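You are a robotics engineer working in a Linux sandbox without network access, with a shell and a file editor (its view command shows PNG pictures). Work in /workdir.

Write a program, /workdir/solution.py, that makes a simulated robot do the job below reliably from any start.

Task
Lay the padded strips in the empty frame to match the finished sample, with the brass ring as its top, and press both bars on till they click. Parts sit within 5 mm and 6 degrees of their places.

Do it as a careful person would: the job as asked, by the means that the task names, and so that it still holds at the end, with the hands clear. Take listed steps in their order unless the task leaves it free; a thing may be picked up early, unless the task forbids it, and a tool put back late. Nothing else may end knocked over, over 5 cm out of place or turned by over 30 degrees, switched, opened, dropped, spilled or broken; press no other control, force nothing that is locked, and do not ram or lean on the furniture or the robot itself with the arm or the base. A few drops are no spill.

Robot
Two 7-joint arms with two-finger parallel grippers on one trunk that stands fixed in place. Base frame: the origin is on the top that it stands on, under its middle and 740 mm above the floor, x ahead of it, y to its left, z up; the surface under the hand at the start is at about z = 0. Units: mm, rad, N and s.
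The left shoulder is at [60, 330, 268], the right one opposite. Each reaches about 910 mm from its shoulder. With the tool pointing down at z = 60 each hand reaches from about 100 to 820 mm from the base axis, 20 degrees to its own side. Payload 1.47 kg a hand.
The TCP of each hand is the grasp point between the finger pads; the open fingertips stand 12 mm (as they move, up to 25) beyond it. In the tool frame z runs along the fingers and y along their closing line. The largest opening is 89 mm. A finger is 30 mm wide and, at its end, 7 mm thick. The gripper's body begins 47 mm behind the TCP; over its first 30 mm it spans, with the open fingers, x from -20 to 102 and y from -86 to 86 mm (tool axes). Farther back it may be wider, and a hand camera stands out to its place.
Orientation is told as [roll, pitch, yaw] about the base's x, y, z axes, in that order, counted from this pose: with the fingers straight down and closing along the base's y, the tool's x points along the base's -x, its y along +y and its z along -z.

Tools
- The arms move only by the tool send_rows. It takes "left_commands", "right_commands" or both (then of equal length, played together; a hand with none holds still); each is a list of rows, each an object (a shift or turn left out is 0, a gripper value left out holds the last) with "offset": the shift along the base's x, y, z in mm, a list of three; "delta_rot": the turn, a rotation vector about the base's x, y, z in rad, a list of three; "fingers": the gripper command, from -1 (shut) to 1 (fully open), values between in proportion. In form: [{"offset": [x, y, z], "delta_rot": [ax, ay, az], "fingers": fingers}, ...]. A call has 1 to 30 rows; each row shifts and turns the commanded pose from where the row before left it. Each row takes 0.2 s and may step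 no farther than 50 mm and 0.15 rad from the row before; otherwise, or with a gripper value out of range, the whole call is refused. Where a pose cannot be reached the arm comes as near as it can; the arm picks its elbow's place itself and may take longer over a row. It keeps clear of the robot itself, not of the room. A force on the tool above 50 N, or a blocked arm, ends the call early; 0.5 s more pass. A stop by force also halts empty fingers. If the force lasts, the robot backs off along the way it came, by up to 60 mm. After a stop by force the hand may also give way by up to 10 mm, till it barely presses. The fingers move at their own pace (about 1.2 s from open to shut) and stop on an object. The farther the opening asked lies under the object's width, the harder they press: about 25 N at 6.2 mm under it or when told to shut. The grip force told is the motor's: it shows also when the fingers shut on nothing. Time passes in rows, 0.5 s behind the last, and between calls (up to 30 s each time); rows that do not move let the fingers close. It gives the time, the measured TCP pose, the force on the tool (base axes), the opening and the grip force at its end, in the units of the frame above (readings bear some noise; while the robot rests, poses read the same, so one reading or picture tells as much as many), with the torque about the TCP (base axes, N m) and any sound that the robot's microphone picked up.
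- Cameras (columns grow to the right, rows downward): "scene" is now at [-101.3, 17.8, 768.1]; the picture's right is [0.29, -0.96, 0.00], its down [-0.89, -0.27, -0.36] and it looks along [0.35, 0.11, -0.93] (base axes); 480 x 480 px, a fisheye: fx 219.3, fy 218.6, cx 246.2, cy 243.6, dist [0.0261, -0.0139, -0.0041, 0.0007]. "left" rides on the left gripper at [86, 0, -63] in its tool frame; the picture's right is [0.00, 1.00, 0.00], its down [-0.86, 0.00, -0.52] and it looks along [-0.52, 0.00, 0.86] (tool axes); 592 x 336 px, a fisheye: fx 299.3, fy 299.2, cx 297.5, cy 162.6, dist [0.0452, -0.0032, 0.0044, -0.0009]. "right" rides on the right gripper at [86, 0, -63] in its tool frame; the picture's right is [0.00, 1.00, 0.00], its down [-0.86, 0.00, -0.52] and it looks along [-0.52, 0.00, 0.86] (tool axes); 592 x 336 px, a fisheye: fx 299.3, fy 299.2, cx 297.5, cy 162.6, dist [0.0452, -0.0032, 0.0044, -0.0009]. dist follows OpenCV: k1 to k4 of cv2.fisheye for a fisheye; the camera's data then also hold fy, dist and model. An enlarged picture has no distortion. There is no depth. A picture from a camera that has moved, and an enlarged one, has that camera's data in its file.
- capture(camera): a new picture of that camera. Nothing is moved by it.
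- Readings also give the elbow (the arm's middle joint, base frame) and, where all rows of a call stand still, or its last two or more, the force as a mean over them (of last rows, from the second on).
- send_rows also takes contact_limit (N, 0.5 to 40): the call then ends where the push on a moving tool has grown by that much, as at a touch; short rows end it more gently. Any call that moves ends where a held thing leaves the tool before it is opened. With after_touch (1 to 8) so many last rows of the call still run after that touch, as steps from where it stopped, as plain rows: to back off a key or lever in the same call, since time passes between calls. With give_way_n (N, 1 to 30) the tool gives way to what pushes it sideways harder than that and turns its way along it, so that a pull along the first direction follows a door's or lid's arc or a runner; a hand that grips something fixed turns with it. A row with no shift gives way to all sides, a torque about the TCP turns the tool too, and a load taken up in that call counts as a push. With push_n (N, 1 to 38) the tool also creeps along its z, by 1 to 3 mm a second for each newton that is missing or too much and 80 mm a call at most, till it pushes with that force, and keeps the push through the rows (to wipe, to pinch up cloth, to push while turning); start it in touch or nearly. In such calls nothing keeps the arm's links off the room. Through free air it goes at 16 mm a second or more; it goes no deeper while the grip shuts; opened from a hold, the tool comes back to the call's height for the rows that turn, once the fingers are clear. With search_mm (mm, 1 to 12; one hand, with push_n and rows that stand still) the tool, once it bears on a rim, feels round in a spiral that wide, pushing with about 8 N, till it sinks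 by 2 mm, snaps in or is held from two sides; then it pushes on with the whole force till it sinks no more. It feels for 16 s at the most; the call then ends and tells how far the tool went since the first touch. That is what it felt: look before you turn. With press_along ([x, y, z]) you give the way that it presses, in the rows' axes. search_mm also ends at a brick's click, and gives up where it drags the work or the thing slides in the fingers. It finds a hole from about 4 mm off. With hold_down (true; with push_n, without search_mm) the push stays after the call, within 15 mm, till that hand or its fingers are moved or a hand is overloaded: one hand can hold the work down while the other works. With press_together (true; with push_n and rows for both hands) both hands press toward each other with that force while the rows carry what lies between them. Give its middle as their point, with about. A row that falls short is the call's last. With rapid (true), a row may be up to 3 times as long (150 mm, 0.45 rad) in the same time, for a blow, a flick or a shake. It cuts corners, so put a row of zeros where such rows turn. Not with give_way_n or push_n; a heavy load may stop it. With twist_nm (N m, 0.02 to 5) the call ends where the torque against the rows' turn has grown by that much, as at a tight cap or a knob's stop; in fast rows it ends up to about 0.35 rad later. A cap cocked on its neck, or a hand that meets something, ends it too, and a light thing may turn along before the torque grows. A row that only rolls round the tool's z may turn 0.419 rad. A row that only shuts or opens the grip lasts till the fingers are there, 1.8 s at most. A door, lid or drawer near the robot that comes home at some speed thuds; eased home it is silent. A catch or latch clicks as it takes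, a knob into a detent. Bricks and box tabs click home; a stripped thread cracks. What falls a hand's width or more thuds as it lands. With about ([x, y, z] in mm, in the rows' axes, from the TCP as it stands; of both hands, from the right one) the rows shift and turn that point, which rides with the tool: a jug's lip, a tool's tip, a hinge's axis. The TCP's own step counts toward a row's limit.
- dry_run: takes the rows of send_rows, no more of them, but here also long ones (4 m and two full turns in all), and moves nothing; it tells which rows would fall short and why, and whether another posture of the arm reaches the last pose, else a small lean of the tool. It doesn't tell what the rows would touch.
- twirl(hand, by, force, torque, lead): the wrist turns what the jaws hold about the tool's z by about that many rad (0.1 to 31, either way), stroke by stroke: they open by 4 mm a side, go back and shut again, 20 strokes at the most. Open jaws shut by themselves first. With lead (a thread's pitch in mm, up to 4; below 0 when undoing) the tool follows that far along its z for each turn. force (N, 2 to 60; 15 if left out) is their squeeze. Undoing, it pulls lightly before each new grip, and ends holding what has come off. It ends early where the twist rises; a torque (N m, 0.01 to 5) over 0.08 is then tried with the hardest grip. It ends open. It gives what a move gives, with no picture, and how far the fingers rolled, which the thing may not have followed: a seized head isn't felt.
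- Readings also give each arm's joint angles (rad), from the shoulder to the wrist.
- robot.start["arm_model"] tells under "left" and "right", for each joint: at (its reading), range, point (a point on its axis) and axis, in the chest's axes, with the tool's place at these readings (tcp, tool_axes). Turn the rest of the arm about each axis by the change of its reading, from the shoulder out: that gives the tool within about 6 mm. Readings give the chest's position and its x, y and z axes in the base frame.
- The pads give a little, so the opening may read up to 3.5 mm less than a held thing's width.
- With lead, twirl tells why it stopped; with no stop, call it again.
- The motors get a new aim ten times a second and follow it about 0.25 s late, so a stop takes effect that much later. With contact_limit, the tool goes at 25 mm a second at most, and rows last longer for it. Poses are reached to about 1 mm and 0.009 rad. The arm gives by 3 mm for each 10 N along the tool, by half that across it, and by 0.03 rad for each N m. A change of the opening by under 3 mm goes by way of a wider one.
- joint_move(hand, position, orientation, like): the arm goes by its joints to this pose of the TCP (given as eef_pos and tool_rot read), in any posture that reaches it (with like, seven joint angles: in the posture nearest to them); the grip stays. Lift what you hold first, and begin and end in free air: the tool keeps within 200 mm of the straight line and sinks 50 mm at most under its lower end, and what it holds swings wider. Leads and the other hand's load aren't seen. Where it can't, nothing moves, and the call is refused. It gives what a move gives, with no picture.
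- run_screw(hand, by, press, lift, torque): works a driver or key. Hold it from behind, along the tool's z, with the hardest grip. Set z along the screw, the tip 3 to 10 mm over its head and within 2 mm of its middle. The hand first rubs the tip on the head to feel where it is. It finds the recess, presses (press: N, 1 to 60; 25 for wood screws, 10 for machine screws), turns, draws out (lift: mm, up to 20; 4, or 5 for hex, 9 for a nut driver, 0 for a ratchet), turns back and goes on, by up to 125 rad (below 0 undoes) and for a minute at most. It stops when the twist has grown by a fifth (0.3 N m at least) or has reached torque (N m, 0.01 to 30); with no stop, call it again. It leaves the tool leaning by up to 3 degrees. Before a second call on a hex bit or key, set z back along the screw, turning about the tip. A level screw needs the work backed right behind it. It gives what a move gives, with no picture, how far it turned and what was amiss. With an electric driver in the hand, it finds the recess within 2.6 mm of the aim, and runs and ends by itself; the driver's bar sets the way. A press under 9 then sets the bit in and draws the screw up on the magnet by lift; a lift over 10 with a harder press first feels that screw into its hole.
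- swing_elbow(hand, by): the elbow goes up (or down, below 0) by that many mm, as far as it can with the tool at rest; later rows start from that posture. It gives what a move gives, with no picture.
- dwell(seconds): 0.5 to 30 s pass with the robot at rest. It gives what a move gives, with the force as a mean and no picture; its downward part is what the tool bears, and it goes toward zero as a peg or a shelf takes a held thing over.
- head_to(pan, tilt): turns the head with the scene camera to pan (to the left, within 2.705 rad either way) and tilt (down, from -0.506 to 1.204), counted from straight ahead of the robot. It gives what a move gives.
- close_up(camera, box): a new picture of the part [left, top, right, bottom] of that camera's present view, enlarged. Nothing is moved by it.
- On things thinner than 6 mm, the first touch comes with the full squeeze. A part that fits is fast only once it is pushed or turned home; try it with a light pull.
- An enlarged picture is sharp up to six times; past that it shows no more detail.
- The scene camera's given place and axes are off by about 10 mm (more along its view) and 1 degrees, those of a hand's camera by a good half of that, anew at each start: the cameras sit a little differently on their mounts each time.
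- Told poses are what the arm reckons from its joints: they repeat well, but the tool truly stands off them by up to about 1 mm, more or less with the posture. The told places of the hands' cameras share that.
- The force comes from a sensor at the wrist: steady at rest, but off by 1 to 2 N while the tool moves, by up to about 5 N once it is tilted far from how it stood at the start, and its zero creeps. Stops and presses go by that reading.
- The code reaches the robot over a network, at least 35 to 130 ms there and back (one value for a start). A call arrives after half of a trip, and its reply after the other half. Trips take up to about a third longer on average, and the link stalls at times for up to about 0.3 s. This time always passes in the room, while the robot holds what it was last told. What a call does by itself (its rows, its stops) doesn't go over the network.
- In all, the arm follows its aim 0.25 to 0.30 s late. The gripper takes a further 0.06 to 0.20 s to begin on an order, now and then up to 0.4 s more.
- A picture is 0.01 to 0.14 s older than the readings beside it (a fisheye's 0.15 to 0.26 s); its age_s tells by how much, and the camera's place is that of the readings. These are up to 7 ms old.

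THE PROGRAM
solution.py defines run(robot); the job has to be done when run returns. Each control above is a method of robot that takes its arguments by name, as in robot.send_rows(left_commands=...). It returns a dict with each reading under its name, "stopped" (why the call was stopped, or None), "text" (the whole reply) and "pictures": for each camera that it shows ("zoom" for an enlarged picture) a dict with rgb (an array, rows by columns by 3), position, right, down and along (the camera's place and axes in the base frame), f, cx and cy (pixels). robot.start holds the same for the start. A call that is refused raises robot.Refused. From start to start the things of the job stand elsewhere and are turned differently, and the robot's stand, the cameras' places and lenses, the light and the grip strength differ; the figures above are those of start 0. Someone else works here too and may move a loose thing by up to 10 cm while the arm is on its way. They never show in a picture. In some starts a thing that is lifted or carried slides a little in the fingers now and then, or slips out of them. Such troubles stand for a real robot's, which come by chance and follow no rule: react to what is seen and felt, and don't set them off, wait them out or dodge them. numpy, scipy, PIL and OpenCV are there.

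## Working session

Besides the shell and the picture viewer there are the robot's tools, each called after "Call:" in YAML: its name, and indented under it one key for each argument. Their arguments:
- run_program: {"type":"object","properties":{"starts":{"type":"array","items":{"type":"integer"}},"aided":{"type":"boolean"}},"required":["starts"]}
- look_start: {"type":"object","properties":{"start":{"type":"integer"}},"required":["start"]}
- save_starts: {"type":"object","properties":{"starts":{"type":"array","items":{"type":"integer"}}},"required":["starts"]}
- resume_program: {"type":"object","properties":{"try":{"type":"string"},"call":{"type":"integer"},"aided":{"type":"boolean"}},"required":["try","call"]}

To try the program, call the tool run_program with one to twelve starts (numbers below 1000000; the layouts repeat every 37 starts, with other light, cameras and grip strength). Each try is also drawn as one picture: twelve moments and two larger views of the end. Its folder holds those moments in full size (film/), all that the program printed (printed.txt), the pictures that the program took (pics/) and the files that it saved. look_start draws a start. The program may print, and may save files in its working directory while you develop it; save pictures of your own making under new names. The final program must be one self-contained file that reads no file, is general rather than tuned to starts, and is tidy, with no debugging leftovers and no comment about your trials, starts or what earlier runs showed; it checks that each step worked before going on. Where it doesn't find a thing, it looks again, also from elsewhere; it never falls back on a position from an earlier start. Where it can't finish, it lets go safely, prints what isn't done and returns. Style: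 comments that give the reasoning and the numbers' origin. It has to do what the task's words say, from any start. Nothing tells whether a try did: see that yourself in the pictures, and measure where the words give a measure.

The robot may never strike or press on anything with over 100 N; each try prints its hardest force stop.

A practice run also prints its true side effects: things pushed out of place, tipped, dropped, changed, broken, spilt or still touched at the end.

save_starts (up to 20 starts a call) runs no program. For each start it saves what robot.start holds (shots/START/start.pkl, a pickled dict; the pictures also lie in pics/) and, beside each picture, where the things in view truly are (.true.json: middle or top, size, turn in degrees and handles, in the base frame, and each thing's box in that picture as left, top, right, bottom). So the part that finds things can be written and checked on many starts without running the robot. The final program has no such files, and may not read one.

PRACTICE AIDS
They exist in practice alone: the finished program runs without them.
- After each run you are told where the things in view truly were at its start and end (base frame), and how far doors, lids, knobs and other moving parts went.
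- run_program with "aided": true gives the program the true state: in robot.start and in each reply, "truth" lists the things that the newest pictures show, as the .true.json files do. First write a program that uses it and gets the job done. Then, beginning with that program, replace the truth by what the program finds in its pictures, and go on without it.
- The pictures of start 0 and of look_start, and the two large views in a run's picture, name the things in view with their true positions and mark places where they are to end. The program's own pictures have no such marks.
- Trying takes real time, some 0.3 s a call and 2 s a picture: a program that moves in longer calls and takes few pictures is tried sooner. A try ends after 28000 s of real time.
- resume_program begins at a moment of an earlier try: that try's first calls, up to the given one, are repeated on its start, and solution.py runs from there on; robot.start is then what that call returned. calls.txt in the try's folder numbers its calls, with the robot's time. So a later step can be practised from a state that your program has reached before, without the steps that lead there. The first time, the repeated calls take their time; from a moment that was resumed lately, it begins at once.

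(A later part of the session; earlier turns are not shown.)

```bash
cd /workdir && cat src/d_chart.py && sed -n 1,250p src/e_job.py
```

```text
@dataclass
class Blob:
    """A patch of one colour on a chart, taken as a rectangle."""
    pose: Pose
    length: float
    cut: bool     # it runs into ground that wasn't seen, so it may be longer
    view: View


class Chart:
    """Views laid flat at the height of the parts' tops and classed by colour."""

    CELL, HEIGHT = 2.5, 16.0

    def __init__(self, views, low, high):
        xs, ys = (np.arange(a, b, self.CELL) for a, b in zip(low, high))
        self.points = np.stack([*np.meshgrid(xs, ys, indexing="ij"),
                                np.full((len(xs), len(ys)), self.HEIGHT)], -1)
        self.views, self.source = views, np.zeros(self.points.shape[:2], int)
        self.like, best = {}, np.full(self.source.shape, np.inf)
        # Each view has its own exposure, so they are classed first and joined afterward.
        for i, view in enumerate(views):
            uv = view.project(self.points)
            off_middle = np.linalg.norm(uv / view.clear.shape[::-1] - 0.5, axis=-1)
            take = view.shows(uv) & (off_middle < best)
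            best[take], self.source[take] = off_middle[take], i
            for name, like in self.classed(sample(view.colour, uv), view.shows(uv)).items():
                self.like[name] = np.where(take, like, self.like.get(name, np.float32(0)))
        self.seen = best < np.inf

    def classed(self, colour, seen):
        # Shadows are taken out by the brightness of the wood within about 50 mm.
        wood = (classify(colour)["wood"] > 0.9) * seen.astype(np.float32)
        colour[..., 2] -= (cv2.GaussianBlur(wood * colour[..., 2], (0, 0), 20)
                           / (cv2.GaussianBlur(wood, (0, 0), 20) + 0.02))
        like = classify(colour)
        # Pale cloth differs from felt, trays and walls only in being narrow: it is either
        # brighter than what lies on both sides of it, or it has wood on both sides.
        bare = cv2.morphologyEx(like["wood"], cv2.MORPH_OPEN, self.disc(8))
        brighter, on_wood = (cv2.morphologyEx(np.where(seen, image, 1).astype(np.float32),
                                              cv2.MORPH_TOPHAT, self.disc(20))
                             for image in (colour[..., 2], 1 - bare))
        pale = like["white"] + like.pop("cream")
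        like["white"] = np.maximum(pale * (brighter > 0.1), (pale + like["tray"]) * (on_wood > 0.5))
        # Warm light on a wall can come nearer to wood than to any other colour, but not this near.
        like["table"] = np.float32(np.hypot(colour[..., 0], colour[..., 1]) < 0.075)
        return like

    def disc(self, radius):
        return cv2.getStructuringElement(cv2.MORPH_ELLIPSE, (2 * int(radius / self.CELL) + 1,) * 2)

    def within(self, pose, half, margin=0.0):
        return box_distance(pose.inv()(self.points)[..., :2], -half[:2], half[:2]) < margin

    def blobs(self, colour, allowed):
        """The patches of that colour in the allowed cells that are large enough for a part."""
        mask = ((self.like[colour] > 0.4) & allowed).astype(np.uint8)
        # Where two colours meet, their blend makes a thin line of a third; opening drops it.
        mask = cv2.morphologyEx(cv2.medianBlur(mask, 3), cv2.MORPH_OPEN, self.disc(5))
        count, label = cv2.connectedComponents(mask)
        rim = cv2.dilate((~self.seen).astype(np.uint8), self.disc(6)) > 0
        found = []
        for cells in (np.argwhere(label == i) for i in range(1, count)):
            while len(cells) * self.CELL ** 2 > 300:
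                xy = self.points[tuple(cells.T)][:, :2].astype(np.float32)
                own = np.ones(len(xy), bool)
                if min(cv2.minAreaRect(xy)[1]) > 65:
                    own = self.fullest_band(xy)
                (x, y), (a, b), angle = cv2.minAreaRect(xy[own])
                pose = Pose.flat(x, y, self.HEIGHT, np.radians(angle + 90 * (b > a)))
                view = self.views[np.bincount(self.source[tuple(cells[own].T)]).argmax()]
                # Seen at a slant, a part's end face adds to its length.
                sight = pose.inv()(view.pose.p)
                length = max(a, b) - 0.6 * HIGH * abs(sight[0] / sight[2])
                if own.sum() * self.CELL ** 2 > 300:
                    found.append(Blob(pose, length, rim[tuple(cells[own].T)].sum() > 5, view))
                cells = cells[~own]
        return found

    @staticmethod
    def fullest_band(xy):
        """Of parts that touch, the longest: the points in the fullest straight band of 40 mm."""
        bands = []
        for angle in np.arange(0, np.pi, 0.05):
            across = xy @ (np.cos(angle), np.sin(angle))
            middles = np.arange(across.min(), across.max(), 4)
            bands.append(max(np.abs(across - middles[:, None]) < 20, key=np.sum))
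        return max(bands, key=np.sum)

    def find_frame(self):
        """The brown square with the brass ring outside one side; its y points to the ring."""
        brown = self.like["brown"] - 0.3 * self.seen.astype(np.float32)
        grid = np.arange(-130, 130.1, self.CELL)
        grid = np.stack([*np.meshgrid(grid, grid, indexing="ij"), np.zeros((len(grid),) * 2)], -1)
        best = (0.35, None)
        for yaw in np.arange(0, np.pi / 2, 0.045):
            out = np.abs(np.abs(grid @ turn(Z, yaw)).max(-1) - (INNER + OUTER) / 2)
            kernel = (out < 7) / (out < 7).sum() - 0.5 * ((out > 12) & (out < 20)) / (out < 8).sum()
            match = cv2.filter2D(brown, -1, kernel, borderType=cv2.BORDER_CONSTANT)
            if match.max() > best[0]:
                best = (match.max(), Pose.flat(*self.points.reshape(-1, 3)[match.argmax(), :2], 0, yaw))
        if best[1] is None:
            return None
        turns = [best[1] @ Pose.flat(0, 0, 0, k * np.pi / 2) for k in range(4)]
        brass = [self.like["yellow"][self.within(t @ Pose(Y * RING), np.array([16, 16]))].sum()
                 for t in turns]
        return turns[np.argmax(brass)], max(brass) > 2 * sorted(brass)[-2] + 8

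    def find_walls(self):
        """Whatever borders the table behind and at its sides, as three boxes."""
        top = cv2.morphologyEx(cv2.medianBlur(self.like["table"], 5), cv2.MORPH_OPEN, self.disc(18)) > 0
        # Nearer the robot a wooden floor shows beside the table, so only its far half counts.
        xy = self.points[top & (self.points[..., 0] > 480)][:, :2]
        # Each edge is the median of the outermost points in bands of 20 mm across it.
        def edge(across, along):
            bands = (along // 20).astype(int)
            return np.array([(along[bands == b].mean(), across[bands == b].max())
                             for b in np.unique(bands)]).T
        along, far = edge(*xy.T)
        table = Pose.flat(0, 0, 0, -np.arctan(theilslopes(far, along)[0]))
        x, y = (xy @ table.R[:2, :2]).T
        far, left, right = (np.median(edge(*way)[1]) for way in ((x, y), (y, x), (-y, x)))
        return [(table, (far, -3e3, -1e3), (3e3, 3e3, 3e3)),
                (table, (-3e3, -3e3, -1e3), (3e3, -right, 3e3)),
                (table, (250, left, -1e3), (3e3, 3e3, 3e3))]


def frame_edges(view, frame, reach, covered=()):
    """Matches the rails' upper edges that stand out against what lies beyond them.

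    Their lower edges are left out, as shadows blur those; so are the sides that a bar covers.
    """
    # Brown is redder than the line on which wood, felt and trays lie, and darker than wood.
    redness = view.colour[..., 0] + 0.65 * view.colour[..., 1]
    odds = np.clip((redness - 0.06) / 0.018 - 3 * (view.colour[..., 2] + 0.25), -30, 30)
    like = ((redness < 0.33) / (1 + np.exp(-odds))).astype(np.float32)
    eye, rows = frame.inv()(view.pose.p), []
    for out in (X, -X, Y, -Y):
        along = np.cross(Z, out)
        for t in np.arange(-88, 89, 4):
            by_peg_or_ring = out[1] and (abs(abs(t) - PEG_ALONG) < 7 or abs(t) < 19)
            if by_peg_or_ring or out[1] in covered:
                continue
            if eye @ out < OUTER:
                rows.append((OUTER * out + t * along + RAIL * Z, along, -out))
            if eye @ out > INNER:
                rows.append((INNER * out + t * along + RAIL * Z, along, out))
    return Edges(view, like, frame, *np.array(rows).transpose(1, 0, 2),
                 max(2.0, reach * view.pixels_per_mm(frame.p)))


def slid(frame, by):
    return frame @ Pose.flat(by[0], by[1], 0, by[2])


def fit_frame(view, guess, covered=()):
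    """The frame's pose from one view, or None unless rails that run both ways bear it out."""
    x = np.zeros(3)
    for reach in (7, 3, 1.5):
        match = frame_edges(view, slid(guess, x), reach, covered)
        if len(match.points) < 25:
            return None
        x = solve(lambda y: match.misses(slid(guess, y)), x, (4, 4, 0.04))
    close = match.points[np.abs(match.misses(slid(guess, x))) < 1.2]
    on_sides = np.abs(close[:, 0]) > 90
    if min(on_sides.sum(), (~on_sides).sum()) < 12 or len(close) < 0.4 * len(match.tried):
        return None
    return slid(guess, x)


def fit_mount(views, guess):
    """A hand camera's true place and the frame's pose, from views of the frame from all round.

    An error in the mount turns with the hand while the frame stays, which tells the two apart.
    Gives None unless all views agree, as they won't if the frame was moved between them.
    """
    x = np.zeros(9)
    for reach in (12, 8, 5, 2.5, 1.5):
        for view in views:
            view.pose = view.told.nudged(x[:6])
        matches = [frame_edges(view, slid(guess, x[6:]), reach) for view in views]
        if min(len(m.points) for m in matches) < 15:
            return None
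        x = solve(lambda y: np.concatenate([m.misses(slid(guess, y[6:]), m.view.told.nudged(y[:6]))
                                            for m in matches]),
                  x, (8, 8, 8, 0.02, 0.02, 0.02, 20, 20, 0.1), rounds=4, noise=0.3)
    frame = slid(guess, x[6:])
    agree = min(m.support(frame, m.view.told.nudged(x[:6])) for m in matches) > 0.5
    return (x[:6], frame) if agree else None


# ---------------------------------------------------------------------------- the sample

def cabin():
    """The log cabin's 17 places as (round, x, y, length, runs along x), in laying order.

    Each round is an L of a short and a long strip; they go round the middle on alternate
    corners. The order works from the corner at (+x, -y) to the opposite one, so that each
    piece can be slid toward +x and -y against others or the rails.
    """
    inward, outward = [], []
    for k in range(4):
        side, off = SQUARE + 2 * WIDE * k, (SQUARE + WIDE) / 2 + WIDE * k
        inward = [(2 * k + 1, WIDE / 2, -off, side + WIDE, True),
                  (2 * k + 1, off, 0, side, False)] + inward
        outward += [(2 * k + 2, -off, -WIDE / 2, side + WIDE, False),
                    (2 * k + 2, 0, off, side + 2 * WIDE, True)]
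    return inward + [(0, 0, 0, SQUARE, True)] + outward


# The eight ways in which that pattern can lie in a square: turned and mirrored.
LAYS = [turn(Z, k * np.pi / 2).round() @ mirror
        for mirror in (np.eye(3), np.array([[0, -1, 0], [-1, 0, 0], [0, 0, 1]])) for k in range(4)]


def find_sample(view):
    """The pixel around which the most cloth colours lie close together."""
    like = classify(view.colour)
    size = int(130 * view.f[0] / 950)
    strong = [c for c in CLOTHS if c not in ("white", "cream")]
    spread = sum(np.sqrt(cv2.blur(((like[c] > 0.6) * view.clear).astype(np.float32), (size, size))
                         .clip(0, 0.1)) for c in strong)
    spread = cv2.GaussianBlur(spread, (0, 0), size / 4)
    return np.array(np.unravel_index(spread.argmax(), spread.shape)[::-1], float)


def read_sample(view):
    """From an enlarged picture: the sample's pose, how its pattern lies, each round's colour."""
    points, rounds = [], []
    for n, x, y, length, along_x in cabin():
        for t, s in itertools.product(np.arange(5, length - 4, 11) - length / 2, (-6, 0, 6)):
            points.append((x + t, y + s, 0) if along_x else (x + s, y + t, 0))
            rounds.append(n)
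    # The bars hide the outer half of the outermost strips.
    keep = np.abs(points).max(1) < 85
    points, rounds = np.array(points)[keep], np.array(rounds)[keep]
    members = np.eye(9)[rounds].T / np.bincount(rounds)[:, None]
    smooth = cv2.GaussianBlur(view.colour * np.float32([1, 1, 0.5]), (0, 0), 2)
    # It leans back on its easel and faces the robot, its middle about 135 mm up.
    ray = view.pose.R @ (*(find_sample(view) - view.centre) / view.f, 1)
    start = Pose(view.pose.p + ray * (135 - view.pose.p[2]) / ray[2],
                 turn(Y, 0.45) @ np.array([-Y, Z, -X]).T)
    steps = np.array([10, 10, 40, 0.1, 0.1, 0.03])

    def unevenness(x, lay):
        colours = sample(smooth, view.project(start.nudged(x * steps)(points @ lay.T)))
        return (members @ (colours - (members @ colours)[rounds]) ** 2).sum() + 1e-3 * x[2:] @ x[2:]

    # A pattern and its mirror image have the same colours, so four lays are tried here.
    tries = [(np.array([a, b, 0, 0, 0, 0]), k) for k in range(4)
             for a, b in itertools.product(np.arange(-3.5, 3.6, 0.7), repeat=2)]
    x, k = min(tries, key=lambda t: unevenness(t[0], LAYS[t[1]]))
    best = minimize(unevenness, x, (LAYS[k],), "Powell", options={"xtol": 0.02, "ftol": 1e-3})
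    pose = start.nudged(best.x * steps)
    colours = members @ sample(view.colour, view.project(pose(points @ LAYS[k].T)))
    # Leaning toward the light, the sample is brighter or darker than the table as a whole.
    colours[:, 2] += np.mean([c[2] for c in CLOTHS.values()]) - colours[:, 2].mean()
    cost = np.array([colour_cost(colours, known) for known in CLOTHS.values()]).T
    names = [list(CLOTHS)[i] for i in linear_sum_assignment(cost)[1]]

    def seam_darkness(lay):
        """Where each round's two strips would meet, how much darker it is than just beside."""
        dark = []
        for n, x, y, length, along_x in cabin():
            if 0 < n < 8 and not along_x:
                end = y + length / 2 * (1 if n % 2 == 0 else -1)
                grid = box_points((x - 5, end - 5, 0), (x + 5, end + 5, 0), 11)[::11]
                light = sample(view.colour, view.project(pose(grid @ lay.T)))[:, 2]
                light = light.reshape(11, 11).mean(0)
                dark.append(np.median(light) - light.min())
        return np.median(dark)

    lay = max((LAYS[k], LAYS[k + 4]), key=seam_darkness)
    return (pose, lay, names) if best.fun < 0.15 else None


# ---------------------------------------------------------------------------- the job

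DEPTH = 5.5       # how far the tips reach down a strip's sides; it drops that far when let go
ASIDE = 3.5       # how far off its place a strip is lowered: more than all errors together
OVERRUN = 0.4     # how far past its place it is slid, which closes up the ones before it
TIPPED = 1.0      # a strip on its side falls onto its backing from atan(9 / 10) = 0.73 rad on
HOVER = 112.0     # from this height the hand's camera sees all four rails
SNAP = 1.5        # how far a bar sinks as it clicks, felt with the fingertips
DIP = 8.0         # in a tight gap, how much lower one end is held than the middle
STEPS = 24        # allowed for one part; it needs two, and two more each time it is put down
TOP = FLOOR + HIGH


@dataclass
class Grasp:
    arm: Arm
    part: Part
    tool: Pose
    held: Pose      # the part in the tool's axes
    width: float
    direct: bool    # held like this, the part can go straight to its place
    slid: bool = False    # it may hang lower or more aslant than held says
    tries: int = 0        # how often it has set out for its place in this hold


def upright(pose):
    return pose.R[2, 2] > 0.75


def load_of(part, held):
    """A held part as balls in the tool's axes."""
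    radius = part.half[2] + 2
    ends = held([(radius - 2 - part.half[0], 0, 0), (part.half[0] + 2 - radius, 0, 0)])
    return chain(*ends, radius)


def kind(part):
    """White and cream pass into each other with the light; their lengths tell them apart."""
    return "white" if part.colour in CHECKS else part.colour


def near_any(point, places):
    return any(np.linalg.norm((point - place)[:2]) < 28 for place in places)


def lifted(tool, by):
    """Drawn back along the fingers."""
    return tool.shifted(-by * tool.R[:, 2])


class Job:
    def __init__(self, robot):
        self.robot, self.readings, self.furniture = robot, dict(robot.start), []
        self.arms = [Arm(robot, hand, self.readings, self.furniture) for hand in HANDS]
        self.arms[0].other, self.arms[1].other = self.arms[::-1]
        self.scene_mount = np.zeros(6)
        self.frame = self.sample = self.lay = self.chart = self.holding = None
        self.parts, self.ready = [], False

    # ------------------------------------------------------------------------ finding things

    def scene(self, box=None):
        if box is None:
            return View(self.robot.capture(camera="scene")["pictures"]["scene"], self.scene_mount)
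        reply = self.robot.close_up(camera="scene", box=[int(np.clip(v, 0, 480)) for v in box])
        return View(reply["pictures"]["zoom"], self.scene_mount)

    def block_sample(self, view):
        view.block_box(self.sample, (-130, -150, -50), (130, 150, 20))

    def read_the_sample(self):
        """Looks up the pattern, enlarged so that its seams show."""
        for pan in (0.0, 0.3, -0.3):
            # At this tilt the picture's middle rows hold the whole table and the easel.
            self.robot.head_to(pan=pan, tilt=1.1)
            self.robot.dwell(seconds=0.5)
            u, v = find_sample(self.scene())
            found = read_sample(self.scene((u - 45, v - 45, u + 45, v + 45)))
            if found:
                break
        else:
            raise Trouble("the sample can't be made out")
        if pan:
            self.robot.head_to(pan=0.0, tilt=1.1)
            self.robot.dwell(seconds=0.5)
        self.sample, self.lay, colours = found
        self.parts = []
        for n, x, y, length, along_x in cabin():
            along = self.lay @ (X if along_x else Y)
            slot = Pose(self.lay @ (x, y, FLOOR + HIGH / 2), np.array([along, np.cross(Z, along), Z]).T)
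            self.parts.append(Part(colours[n], (length, WIDE if n else SQUARE, HIGH), slot))
        for side in (1, -1):
            self.parts.append(Part("brown", BAR, Pose((0, side * PEG_ACROSS, RAIL + BAR[2] / 2))))

    def survey(self):
        """Charts the table from the scene camera, with both arms out of the way."""
        for arm in self.arms:
            arm.park()
        views = [self.scene(box) for box in ((50, 135, 260, 345), (146, 120, 346, 320),
                                             (232, 135, 442, 345))]
        body = np.vstack([POLE] + [arm.body() for arm in self.arms])
        for view in views:
            view.block_balls(body[:, :3], body[:, 3] + 8)
            self.block_sample(view)
        self.chart = Chart(views, (-40, -1020), (820, 1020))
        # The easel: the leaning sample with all behind it, and the ledge that it stands on.
        foot = Pose.flat(*self.sample.p[:2], 0, np.arctan2(*self.sample.R[1::-1, 0]))
        self.furniture[:] = self.chart.find_walls() + [
            (self.sample, (-118, -125, -200), (118, 145, 8)), (foot, (-105, -75, 0), (105, 150, 35))]

    def calibrate(self, arm):
        """Finds the hand camera's true place, and with it the frame's; then feels for the felt."""
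        for _ in range(3):
            bearing = np.arctan2(*(self.frame.p - arm.shoulder)[1::-1])
            views, turns = [], (0.5, 1.7, 2.9, 4.1, 5.5)
            for k, psi in enumerate(turns):
                z = (215, 150)[k % 2]
                # The camera's axis leans 0.55 rad back toward the tool from 86 mm beside it.
                poses = [Pose.flat(*self.frame.p[:2], z, bearing + psi + more)
                         @ Pose(X * (86 - 0.42 * (z + 50)), DOWN) for more in (0, 0.25, -0.25)]
                poses = [p.shifted(-back * turn(Z, bearing) @ X) for back in (0, 50, 100) for p in poses]
                good = np.flatnonzero(arm.feasible(poses, arm.opening)[1] > 10)
                if len(good):
                    arm.travel(poses[good[0]])
                    views.append(arm.look())
                    if len(views) == 1:
                        self.spot_frame(views[0])
            found = len(views) >= 3 and fit_mount(views, self.frame)
            if found:
                arm.mount, self.frame = found
                break
            self.survey()
            self.spot_frame(self.chart)
        else:
            raise Trouble(f"the {arm.hand} hand's views of the frame don't agree")
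        R = turn(Z, -0.3) @ straight_down(arm.pose)
        poses = [Pose(self.frame.p + (FLOOR + fingertip(0)) * Z + back * turn(Z, bearing) @ X, R)
                 for back in (0, -60, 60)]
        good = np.flatnonzero(arm.feasible(poses, 0)[1] > 5)
        if len(good):
            touch = poses[good[0]]
            arm.travel(lifted(touch, 70))
            arm.move(lifted(touch, 10), opening=0)
            arm.grip(0)
            if not arm.feel(lifted(touch, -4), 2.5, step=1.5):
                arm.tip_error = np.clip(arm.pose.p[2] - touch.p[2], -2.5, 2.5)
            arm.move(lifted(touch, 90), opening=34)

    def spot_frame(self, source):
        """Finds the frame roughly in a chart or a view, wherever it lies there."""
        if isinstance(source, View):
            self.block_sample(source)
            source = Chart([source], self.frame.p[:2] - 260, self.frame.p[:2] + 260)
        found = source.find_frame()
        if found is None:
            return False
        frame, ring_seen = found
        if not ring_seen:
            if self.frame is None:
                return False
            quarters = np.round(wrap(self.frame.yaw - frame.yaw) / (np.pi / 2))
            frame = slid(frame, (0, 0, quarters * np.pi / 2))
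        self.frame = frame
        return True

    def check_frame(self, arm, view):
        """Measures the frame anew: sliding strips in shifts it, and someone may have moved it."""
        covered = [np.sign(p.slot.p[1]) for p in self.parts if p.is_bar and p.done]
        found = fit_frame(view, self.frame, covered)
        if found is None:
            poses = [arm.pose.shifted((0, 0, up)) for up in (120, 70)]
            for pose, gap in zip(poses, arm.feasible(poses, arm.opening)[1]):
                if gap > 5:
                    arm.move(pose)
                    self.spot_frame(arm.look())
                    break
            return False
        self.frame = found
        return True

    def blobs(self, chart, colour):
        """The chart's patches of a colour that may be loose parts."""
        # The robot's white feet and what lies behind them could pass for pale cloth.
        allowed = chart.points[..., 0] > 0
        for arm in self.arms:
            allowed &= np.linalg.norm((chart.points - arm.shoulder)[..., :2], axis=-1) > 70
        for pose, low, high in self.furniture:
            allowed &= box_distance(pose.inv()(chart.points), low, high) > 5
        if colour == "brown":
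            allowed &= (~chart.within(self.frame, np.array([OUTER, OUTER]), 9)
                        | chart.within(self.frame, np.array([INNER, INNER]), -12))
        if colour == "yellow":
            allowed &= ~chart.within(self.frame @ Pose(Y * RING), np.array([17, 17]))
        for part in self.parts:
            if part.done and kind(part) == colour:
                allowed &= ~chart.within(self.frame @ part.slot, part.half, 7)
        # A strip that fell may show its grey backing.
        turned_over = colour not in ("white", "brown") and any(
            part.fell and not part.done and kind(part) == colour for part in self.parts)
        return chart.blobs(colour, allowed) + (self.blobs(chart, "white") if turned_over else [])

    def assign(self, chart, parts):
        """Gives these parts the chart's patches that suit their lengths and are no other's."""
        for colour in {kind(part) for part in parts}:
            wanted = [part for part in parts if kind(part) == colour]
            others = [p for p in self.parts if kind(p) == colour and p.pose and p not in wanted]
            blobs = [b for b in self.blobs(chart, colour)
                     if not near_any(b.pose.p, [p.pose.p for p in others if not p.done])]
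            # The further columns stand for not being seen: a misfit of 30 mm is as likely.
            cost = np.hstack([np.full((len(wanted), len(blobs)), 99.0), np.full((len(wanted),) * 2, 30.0)])
            for (i, part), (j, blob) in itertools.product(enumerate(wanted), enumerate(blobs)):
                short = part.size[0] - blob.length
                if not near_any(blob.pose.p, part.mirages):
                    cost[i, j] = 12 + short / 10 if blob.cut and short > 12 else abs(short)
            for i, j in zip(*linear_sum_assignment(cost)):
                if j < len(blobs):
                    wanted[i].pose = Pose(blobs[j].pose.p * (1, 1, 0) + 13 * Z, blobs[j].pose.R)

    def resurvey(self):
        """Finds all loose parts anew; those out of the scene camera's sight keep their places."""
        self.survey()
        loose = [p for p in self.parts if not p.done and (
            p.pose is None or self.chart.seen[self.chart.within(Pose(p.pose.p), p.half)].all())]
        for part in loose:
            part.pose = None
        self.assign(self.chart, loose)

    def search(self, part):
        """Looks with the hands where the scene camera can't, then over all the rest."""
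        unseen = np.where(self.chart.seen, 0.02, 1.0) * (self.chart.points[..., 0] > 20)
        for pose, low, high in self.furniture:
            unseen *= box_distance(pose.inv()(self.chart.points), low, high) > 0
        body = np.vstack([POLE[:2]] + [arm.column[:1] - (0, 0, 30, 0) for arm in self.arms])
        unseen *= ball_gaps(np.dstack([self.chart.points, 0 * unseen])[:, :, None], body) > 25
        unseen *= self.chart.within(Pose(self.frame.p * Y), np.array([900, 700]))
        for _ in range(14):
            worth = cv2.GaussianBlur(unseen, (0, 0), 80 / Chart.CELL)
            target = self.chart.points.reshape(-1, 3)[worth.argmax()]
            unseen[self.chart.within(Pose(target), np.array([40, 40]))] = 0
            try:
                view = self.look_at(target)
            except Trouble:
                continue
            self.block_sample(view)
            missing = [p for p in self.parts if not p.done and p.pose is None]
            self.assign(Chart([view], target[:2] - 280, target[:2] + 280), missing)
            if part.pose:
                return
```

```bash
cd /workdir && sed -n 250,640p src/e_job.py
```

```text
                return
            near = self.chart.within(Pose(target), np.array([120, 120]), 100)
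            unseen[near & view.shows(view.project(self.chart.points))] = 0
        part.mirages.clear()
        raise Trouble(f"{part} is nowhere to be seen")

    def look_at(self, target):
        """A wide view of a place from whichever hand gets there soonest."""
        poses = [Pose.flat(*target[:2], 250, yaw) @ Pose(X * back, DOWN)
                 for back in (-40, -110, -170) for yaw in np.arange(0, 2 * np.pi, np.pi / 6)]
        ways = []
        for arm in self.arms:
            q, gaps = arm.feasible(poses, arm.opening)
            ways += [(np.abs(q[i] - arm.q).max() / 4 + i // 12, arm.hand, i, arm)
                     for i in np.flatnonzero(gaps > 15)]
        if not ways:
            raise Trouble(f"no hand can look at {target.round()}")
        *_, i, arm = min(ways)
        arm.travel(poses[i])
        return arm.look()

    @staticmethod
    def fit_lying(views, part, pose, spread, **options):
        """The best fit among the ways that a part can lie at the flat pose."""
        # With each way goes how readily it is believed: most parts lie upright.
        ways = [(1.0, np.eye(3)), (0.92, turn(X, np.pi / 2)), (0.92, turn(X, -np.pi / 2)),
                (0.75, turn(X, np.pi))]
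        if part.size[0] < 60:
            ways += [(0.8, turn(Y, np.pi / 2)), (0.8, turn(Y, -np.pi / 2))]
        if part.size[0] < 40:
            # So short a piece shows its direction poorly.
            ways = [(belief, turn(Z, k * np.pi / 4) @ R) for belief, R in ways for k in range(4)]
        best = (-1, None)
        for belief, R in ways:
            belief *= 0.5 if np.abs(R[2]).argmax() == part.not_up else 1
            if best[0] < 0.85 * belief:
                guess = part.resting(*pose.p[:2], turn(Z, pose.yaw) @ R, pose.p[2] - HIGH / 2)
                fit = fit_part(views, part, guess, spread, **options)
                best = max(best, (belief * fit.score, fit), key=lambda b: b[0])
        return best[1]

    def in_frame(self, point):
        return np.abs(self.frame.inv()(point)[:2]).max() < OUTER + 10

    def guesses(self, part, view):
        """Flat poses where the view may show the part, for each of its patches of that colour."""
        around, eye = part.pose.p[:2], view.pose.p
        if self.in_frame(part.pose.p):
            # A bar that lies on a rail makes no patch of its own.
            yield [Pose.flat(*part.pose.p, part.pose.yaw)]
        for blob in self.blobs(Chart([view], around - 240, around + 240), kind(part)):
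            short, fell_in = part.size[0] - blob.length, self.in_frame(blob.pose.p)
            if (short < -60 or (short > 45 and not (blob.cut or fell_in))
                    or near_any(blob.pose.p, part.mirages)):
                continue
            # Where only a piece of it shows, that may be either of its ends.
            shifts = (0, short / 2, -short / 2) if short > 12 else (0,)
            # Its middle is half-way up a tray's step, or else it fell on the strips in the frame.
            yield [Pose(eye + (blob.pose(X * shift) - eye) * (eye[2] - z - 3) / (eye[2] - Chart.HEIGHT)
                        - 3 * Z, blob.pose.R) for z in (13, 33)[:1 + fell_in] for shift in shifts]

    def locate(self, part, view):
        """Finds the part in a hand's view near where it was last seen, telling it by its length."""
        self.block_sample(view)
        found = []
        # Parts bear out 0.7 of their outline or more, chance patches mostly under 0.6.
        need = max(0.45, 0.65 - 0.05 * (part.doubts + len(part.mirages)))
        for guesses in self.guesses(part, view):
            for guess in guesses:
                fit = self.fit_lying([view], part, guess, (8, 4, 1.5, 0.04, 0.04, 0.2), stretch=0.1)
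                note("locate", part, fit.pose, length=fit.length, o=fit.outline, e=np.array(fit.ends), f=fit.faces)
                # An end out of view counts for less than one that is found, but doesn't refute.
                sure = fit.score * min(0.6 if end < 0 else end for end in fit.ends)
                if sure > 0.25 and fit.outline > need and abs(fit.length - part.size[0]) < 10:
                    found.append((sure - np.linalg.norm((fit.pose.p - part.pose.p)[:2]) / 1000, fit.pose))
                    if sure > 0.6:
                        break
        if found:
            part.pose = max(found, key=lambda f: f[0])[1]
        return bool(found)

    # ------------------------------------------------------------------------ taking and moving

    def slot_tools(self, part, held):
        """The tool's poses with the part in its place, either way round."""
        return [self.frame @ part.slot @ Pose(R=turn(Z, a)) @ held.inv() for a in (0, np.pi)]

    def overlooks(self, tool):
        """Poses turned like tool whose camera stands just inside the frame's nearest rail."""
        R = straight_down(tool)
        middle = self.frame.p + 32 * R[:, 0] + HOVER * Z
        toward = (tool.p - middle) * (1, 1, 0)
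        return [Pose(middle + share * toward, R) for share in (0, 0.4, 0.8)]

    def way_in(self, arm, part, held):
        """A pose to look at the frame from and the pose that lays the part, or None."""
        ways = []
        for tool in self.slot_tools(part, held):
            # The same hand must reach where it presses the part afterward.
            presses = [Pose(tool.p + tool.R[:, 0] * (held.p[0] + along), tool.R)
                       for along in (0, PEG_ALONG, -PEG_ALONG)[:3 if part.is_bar else 1]]
            poses = self.overlooks(tool) + [tool, lifted(tool, 40)] + presses
            q, gaps = arm.feasible(poses, part.size[1] + 8, NO_LOAD)
            for i in range(3):
                if min(gaps[3:].min(), gaps[i] - 5) > 0:
                    cost = np.abs(q[i] - arm.q).max() + i + max(0, 25 - gaps[3]) / 10
                    ways.append((cost, poses[i], tool))
        return min(ways, key=lambda way: way[0])[1:] if ways else None

    def best_grasp(self, part, pose=None):
        """The best way to take the part as it lies, from above and across its narrow way."""
        pose = pose or part.pose
        up = np.abs(pose.R[2]).argmax()
        # A part that isn't upright is taken by its face and backing, so that it can be tipped.
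        holds = [(pose, 1 if up == 2 else 2)]
        if up == 2 and part.size[0] == part.size[1]:
            holds.append((pose @ Pose.flat(0, 0, 0, np.pi / 2), 1))
        elif up == 2 and part.size[0] < 75:
            holds.append((pose, 0))
        # A bar's hard cap must lie wholly between the pads.
        options, depth = [], CAP + 2 if part.is_bar else DEPTH
        for (pose, closing), flip in itertools.product(holds, (1, -1)):
            z, y = pose.R[:, up] * np.sign(pose.R[2, up]), flip * pose.R[:, closing]
            top = Pose(pose.p + z * part.half[up], np.array([np.cross(y, z), y, z]).T)
            half, width = part.half[3 - up - closing], part.size[closing]
            # The camera sees 68 mm along a held part on its own side; the end must show.
            best = min(0, 68 - half)
            offsets = {best, *(s * max(0, half - 14) for s in (-1, -0.6, -0.3, 0.3, 0.6, 1))}
            for offset, lean in itertools.product(offsets, (0, 0.3, -0.3, 0.6, -0.6, 0.85, -0.85)):
                tool = lifted(top @ Pose((offset, 0, -depth), turn(Y, lean) @ DOWN), fingertip(width))
                plain = (lean == 0 and closing == 1 and upright(pose)
                         and -0.3 * half <= offset - best <= (half < 50) * 0.3 * half)
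                options.append((tool, tool.inv() @ pose, width, plain,
                                abs(offset - best) / 15 + abs(lean) * 10 + 2 * (closing == 0)))
        near = [(p.pose, -p.half, p.half) for p in self.parts if p.pose and p is not part]
        hands = [hand_balls(o[2] + 12) for o in options]
        balls = np.array([np.column_stack([o[0](hand[:, :3]), hand[:, 3]])
                          for o, hand in zip(options, hands)])
        crowding = np.maximum(0, 4 - box_gaps(balls, near)) * 2
        crowding += 100 * ((balls[..., 2] - balls[..., 3]).min(1) < 2)
        tools, ranked = [o[0] for o in options], []
        for arm in self.arms:
            q, gaps = arm.feasible(tools + [lifted(t, 45) for t in tools], options[0][2] + 12, NO_LOAD)
            gaps = gaps.reshape(2, -1).min(0)
            for i in np.flatnonzero(gaps > 0):
                failed = sum(g.arm is arm and np.linalg.norm(g.tool.p - tools[i].p) < 15
                             and np.trace(g.tool.R.T @ tools[i].R) > 2.96 for g in part.failed)
                cost = (options[i][4] + crowding[i] + 20 * failed + np.abs(q[i] - arm.q).max()
                        + np.interp(gaps[i], (0, 3, 20), (20, 4, 0)) + 2 * (arm.pose.p[2] > 800))
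                ranked.append((cost, arm, *options[i][:4]))
        # Putting it down to take it anew is worth a cost of 25.
        best = (80, None)
        for cost, arm, tool, held, width, plain in sorted(ranked, key=lambda r: r[0]):
            if cost >= best[0]:
                break
            direct = plain and self.way_in(arm, part, held) is not None
            if cost + 25 * (not direct) < best[0]:
                best = (cost + 25 * (not direct),
                        Grasp(arm, part, lifted(tool, arm.tip_error), held.shifted(Z * arm.tip_error),
                              width, direct))
        if best[1] is None:
            raise Cornered(f"no hand can get at {part}")
        return best[1]

    def side_view(self, grasp, opposite=None):
        """A view from above and beside the grasp, which with the one from above gives the height."""
        arm = grasp.arm
        middle = Pose(grasp.tool(grasp.held.p) * (1, 1, 0), straight_down(grasp.tool))
        sides = (1, -1) if opposite is None else [-np.sign(middle.inv()(opposite.pose.p)[1])] * 2
        poses = [middle @ Pose((x, s * y, -z)) for z in (140, 220) for x, y in
                 ((10, 105), (10, 75), (60, 90), (-40, 90), (0, 40), (70, 0), (-30, 0)) for s in sides]
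        q, gaps = arm.feasible(poses, arm.opening)
        cost = np.arange(len(poses)) // 2 + np.abs(q - arm.q)[:, :6].max(1) + 100 * (gaps < 10)
        if cost.min() > 100:
            return self.look_at(middle.p)
        arm.travel(poses[cost.argmin()])
        return arm.look()

    def find(self, part):
        """Looks ever more widely until a hand's view shows the part; gives that view."""
        for _ in range(5):
            if part.pose is None:
                self.search(part)
            for wide in (False, True):
                try:
                    view = (self.look_at(part.pose.p) if wide
                            else self.side_view(self.best_grasp(part)))
                except Trouble as why:
                    print(why)
                    continue
                if self.locate(part, view):
                    return view
            part.mirages.append(part.pose.p)
            part.pose = None
            self.resurvey()
        raise Trouble(f"{part} isn't where it seemed to be")

    def measure(self, part):
        """Finds just how the part lies, and tells whether both its ends were seen."""
        views = [self.find(part)]
        grasp = self.best_grasp(part)
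        self.approach(grasp, part)
        views.append(grasp.arm.look())
        spread = (6, 4, 5, 0.15, 0.12, 0.1)
        grounds = (FLOOR, RAIL, TOP) if self.in_frame(part.pose.p) else (0, TRAY)
        while True:
            fit = levelled(views, part, fit_part(views, part, part.pose, spread, (5, 3, 1.5)), grounds)
            if fit.score < 0.75 or not upright(fit.pose) or part.not_up is not None:
                along = part.pose.R[:, 0] if abs(part.pose.R[2, 0]) < 0.7 else part.pose.R[:, 1]
                flat = Pose.flat(*fit.pose.p, np.arctan2(along[1], along[0]))
                fit = self.fit_lying(views, part, flat, spread, reaches=(6, 4, 2.5, 1.5))
                fit = levelled(views, part, fit, grounds)
            note("fit", part, fit.pose, o=fit.outline, e=np.array(fit.ends), f=fit.faces, truth=true_of(part, fit.pose))
            dump("fit", views, part, part.pose)
            if fit.score < 0.45:
                part.doubts += 1
                if part.doubts % 2 == 0:
                    part.mirages.append(part.pose.p)
                raise Trouble(f"the views of {part} don't agree")
            part.pose = fit.pose
            if len(views) > 2 or (upright(fit.pose) and min(fit.ends) > 0.5):
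                break
            # A look from the other side shows a hidden end, and which side is the backing.
            views.append(self.side_view(self.best_grasp(part), opposite=views[0]))
        if any(0 <= end < 0.4 for end in fit.ends):
            part.mirages.append(part.pose.p)
            raise Trouble(f"what was taken for {part} has another length")
        return min(fit.ends) > 0

    def take(self, part):
        """Grips the part and lifts it clear, unless it lies close enough to its place to be pushed."""
        whole = self.measure(part)
        grasp = self.best_grasp(part)
        # With an end hidden it could be the other strip of its colour: it's put out in the open.
        arm, grasp.direct = grasp.arm, grasp.direct and whole
        self.approach(grasp, part)
        if self.nearly_home(part):
            if not part.is_bar:
                self.push_home(arm, part)
            self.press_home(arm, part, arm.clicks)
            return
        if not arm.feel(grasp.tool):
            part.failed.append(grasp)
            raise Trouble(f"the fingers didn't get down beside {part}")
        arm.settle(grasp.tool, 0.6)
        arm.grip(0)
        note("grip", arm.hand, arm.pose, want=grasp.tool.p, width=arm.opening, direct=grasp.direct)
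        # The opening reads about 0.2 mm under the size, so it tells a strip's width from its height.
        gripped, part.not_up = arm.opening, None
        if abs(gripped + 0.2 - grasp.width) > (1.0 if grasp.width < 21 else 2.0):
            part.misgrips += 1
            if part.misgrips < 2 or gripped < STEM - 2:
                if HIGH - 1.2 < gripped < WIDE + 0.8:
                    part.not_up = np.abs(part.pose.R[2]).argmax()
                arm.grip(grasp.width + 12)
                raise Trouble(f"the fingers shut to {gripped:.1f} mm on {part}")
            # It lies aslant, then. On bare table it will come to lie on one of its faces.
            grasp.width, grasp.slid, grasp.direct = gripped, True, False
        part.misgrips = 0
        # The pads have put it midway between them.
        held = arm.pose.inv() @ grasp.tool @ grasp.held
        grasp.held = Pose(held.p * (1, 0, 1), grasp.held.R)
        arm.load = load_of(part, grasp.held)
        self.holding = grasp
        lowest = (arm.pose(arm.load[:, :3])[:, 2] - arm.load[:, 3]).min()
        arm.move(arm.aim.shifted(Z * 12), arm.aim.shifted(Z * max(20, CLUTTER + 18 - lowest)), step=15)
        self.still_held(grasp, part)

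    def draw_out(self, part):
        """Draws a part toward where it can be gripped, by whichever way is the freest."""
        def crowding(way):
            """How many cells that it would cross aren't bare, and whether it's to be had there."""
            swept = np.any([self.chart.within(Pose.flat(*(part.pose.p + share * way), part.pose.yaw),
                                              part.half, 4) for share in (0.3, 0.6, 1)], 0)
            try:
                self.best_grasp(part, part.pose.shifted(way))
            except Cornered:
                return 1e3 + taken[swept].sum()
            return taken[swept].sum()

        taken = self.occupied(part) | self.chart.seen & (self.chart.like["wood"] < 0.5)
        taken &= ~self.chart.within(Pose.flat(*part.pose.p, part.pose.yaw), part.half, 8)
        for way in sorted((60 * turn(Z, a) @ X for a in np.arange(0, 2 * np.pi, np.pi / 6)), key=crowding):
            if self.drag(part, way):
                return
        raise Trouble(f"not even a fingertip gets at {part}")

    def drag(self, part, way):
        """Slides a part by its top with the shut fingertips, which can lean any way for it."""
        up = np.abs(part.pose.R[2]).argmax()
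        reach = (up != 0) * max(0, part.half[0] - 12)
        leans = [turn(Y, a) for a in (0, 0.3, -0.3, 0.6, -0.6, 0.85, -0.85)] + [
            turn(X, a) for a in (0.3, -0.3, 0.6, -0.6)]
        corners = box_points((-15, -7, fingertip(0)), (15, 7, fingertip(0)))
        tools, costs = [], []
        for end, yaw, lean in itertools.product((0, 1, -1), np.arange(0, 2 * np.pi, np.pi / 8), leans):
            tips = corners @ (turn(Z, yaw) @ lean @ DOWN).T
            lowest = tips[tips[:, 2] < tips[:, 2].min() + 0.1].mean(0)
            tools.append(Pose(part.pose(X * end * reach) + Z * part.half[up] - lowest,
                              turn(Z, yaw) @ lean @ DOWN))
            costs.append(10 * np.arccos(lean[2, 2]) + 3 * abs(end))
        ranked = []
        for arm in self.arms:
            poses = [tool.shifted(by) for by in (0, Z * 40, way, way + Z * 40) for tool in tools]
            gaps = arm.feasible(poses, 0)[1].reshape(4, -1).min(0)
            ranked += [(costs[i] - min(gaps[i], 25), i, arm) for i in np.flatnonzero(gaps > 0)]
        if not ranked:
            return False
        _, i, arm = min(ranked, key=lambda r: r[0])
        tool = lifted(tools[i], arm.tip_error)
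        note("drag", arm.hand, tool, way=way, cost=_)
        arm.grip(0)
        arm.travel(tool.shifted(Z * 40))
        arm.feel(tool.shifted(Z * -8), 2.5, step=3)
        peek(arm, part)
        # Five rows that stand still let the push build up first.
        arm.move(*[arm.aim] * 5, arm.aim.shifted(way), step=3, push_n=5.0, press_along=[0, 0, -1])
        peek(arm, part)
        arm.move(arm.aim.shifted(Z * 50), opening=32)
        part.pose = part.pose.shifted(way)
        return True

    def occupied(self, part):
        """The chart's cells that the frame, the other loose parts, furniture or robot stand on."""
        chart = self.chart
        taken = chart.within(self.frame, np.array([OUTER, RING + 15]), 10) | (chart.points[..., 0] < 60)
        for other in self.left_over():
            if other.pose and other is not part:
                taken |= chart.within(Pose.flat(*other.pose.p, other.pose.yaw), other.half, 5)
        for pose, low, high in self.furniture:
            taken |= box_distance(pose.inv()(chart.points), low, high) < 0
        for arm in self.arms:
            taken |= np.linalg.norm((chart.points - arm.shoulder)[..., :2], axis=-1) < 66
        return taken

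    def approach(self, grasp, part):
        """To 45 mm short of the grasp, with 6 mm of room at each finger."""
        arm, above = grasp.arm, lifted(grasp.tool, 45)
        try:
            if np.abs(arm.postures([above])[0][0] - arm.q).max() > 0.5:
                arm.travel(above)
            arm.move(above, opening=grasp.width + 12)
        except Trouble:
            part.failed.append(grasp)
            raise
        if abs(arm.opening - grasp.width - 12) > 2:
            arm.grip(grasp.width + 12)

    def let_go(self, part, pose):
        self.holding.arm.load, self.holding, part.pose = NO_LOAD, None, pose

    def still_held(self, grasp, part):
        if grasp.arm.opening < grasp.width - 5:
            raise Trouble(f"{part} slipped out of the fingers")

    def in_hand(self, grasp, part, view):
        """Measures how the held part sits: between the pads it can only slide and pitch."""
        tool, best = grasp.arm.pose, (0, grasp.held)
        # Its edges can't be told against another part of its colour.
        view = copy.copy(view)
        view.clear = view.clear.copy()
        for other in self.parts:
            if other is not part and other.pose and kind(other) == kind(part):
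                pose = self.frame @ other.slot if other.done else other.pose
                view.block_box(pose, -other.half - 3, other.half + 3)
        for along in sorted(np.arange(-198, 199, 9), key=abs):
            guess = grasp.held @ Pose(X * along)
            if abs(guess.p[0]) < part.half[0] + 10 and best[0] < 0.55:
                # Most often it sits as it was taken, so that is believed more readily.
                for belief, depth, pitch in ((1.0, 0.3, 0.004), (0.8, 2.5, 0.08)):
                    fit = fit_part([view], part, tool @ guess, (5, 0.5, depth, 0.002, pitch, 0.005),
                                   (5, 2.5, 1))
                    # The end under the camera tells the place well; the far one only roughly.
                    near, far = fit.ends[::1 if guess.R[0, 0] > 0 else -1]
                    sure = (fit.score * (near if near >= 0 else far / 2) * belief
                            * (0.8 if along else 1))
                    best = max(best, (sure, tool.inv() @ fit.pose), key=lambda b: b[0])
        note("in hand", grasp.held, best[1], sure=best[0])
        dump("hand", [view], part, tool @ grasp.held, tool=tool)
        return best

    def set_down(self, grasp, part):
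        """Puts the part on bare table where it can be taken better, tipping it toward upright."""
        arm, now = grasp.arm, grasp.arm.pose @ grasp.held
        up = np.abs(part.pose.R[2]).argmax()
        y = grasp.held.R[1].round()
        z = np.eye(3)[up] * np.sign(part.pose.R[2, up])
        level = np.array([np.cross(y, z), y, z])
        # Rolled about x, the face that looks along +y or -y comes up.
        way = 0 if upright(part.pose) or grasp.slid else level[1, 2] or 1
        bare = self.chart.like["wood"] > 0.5
```

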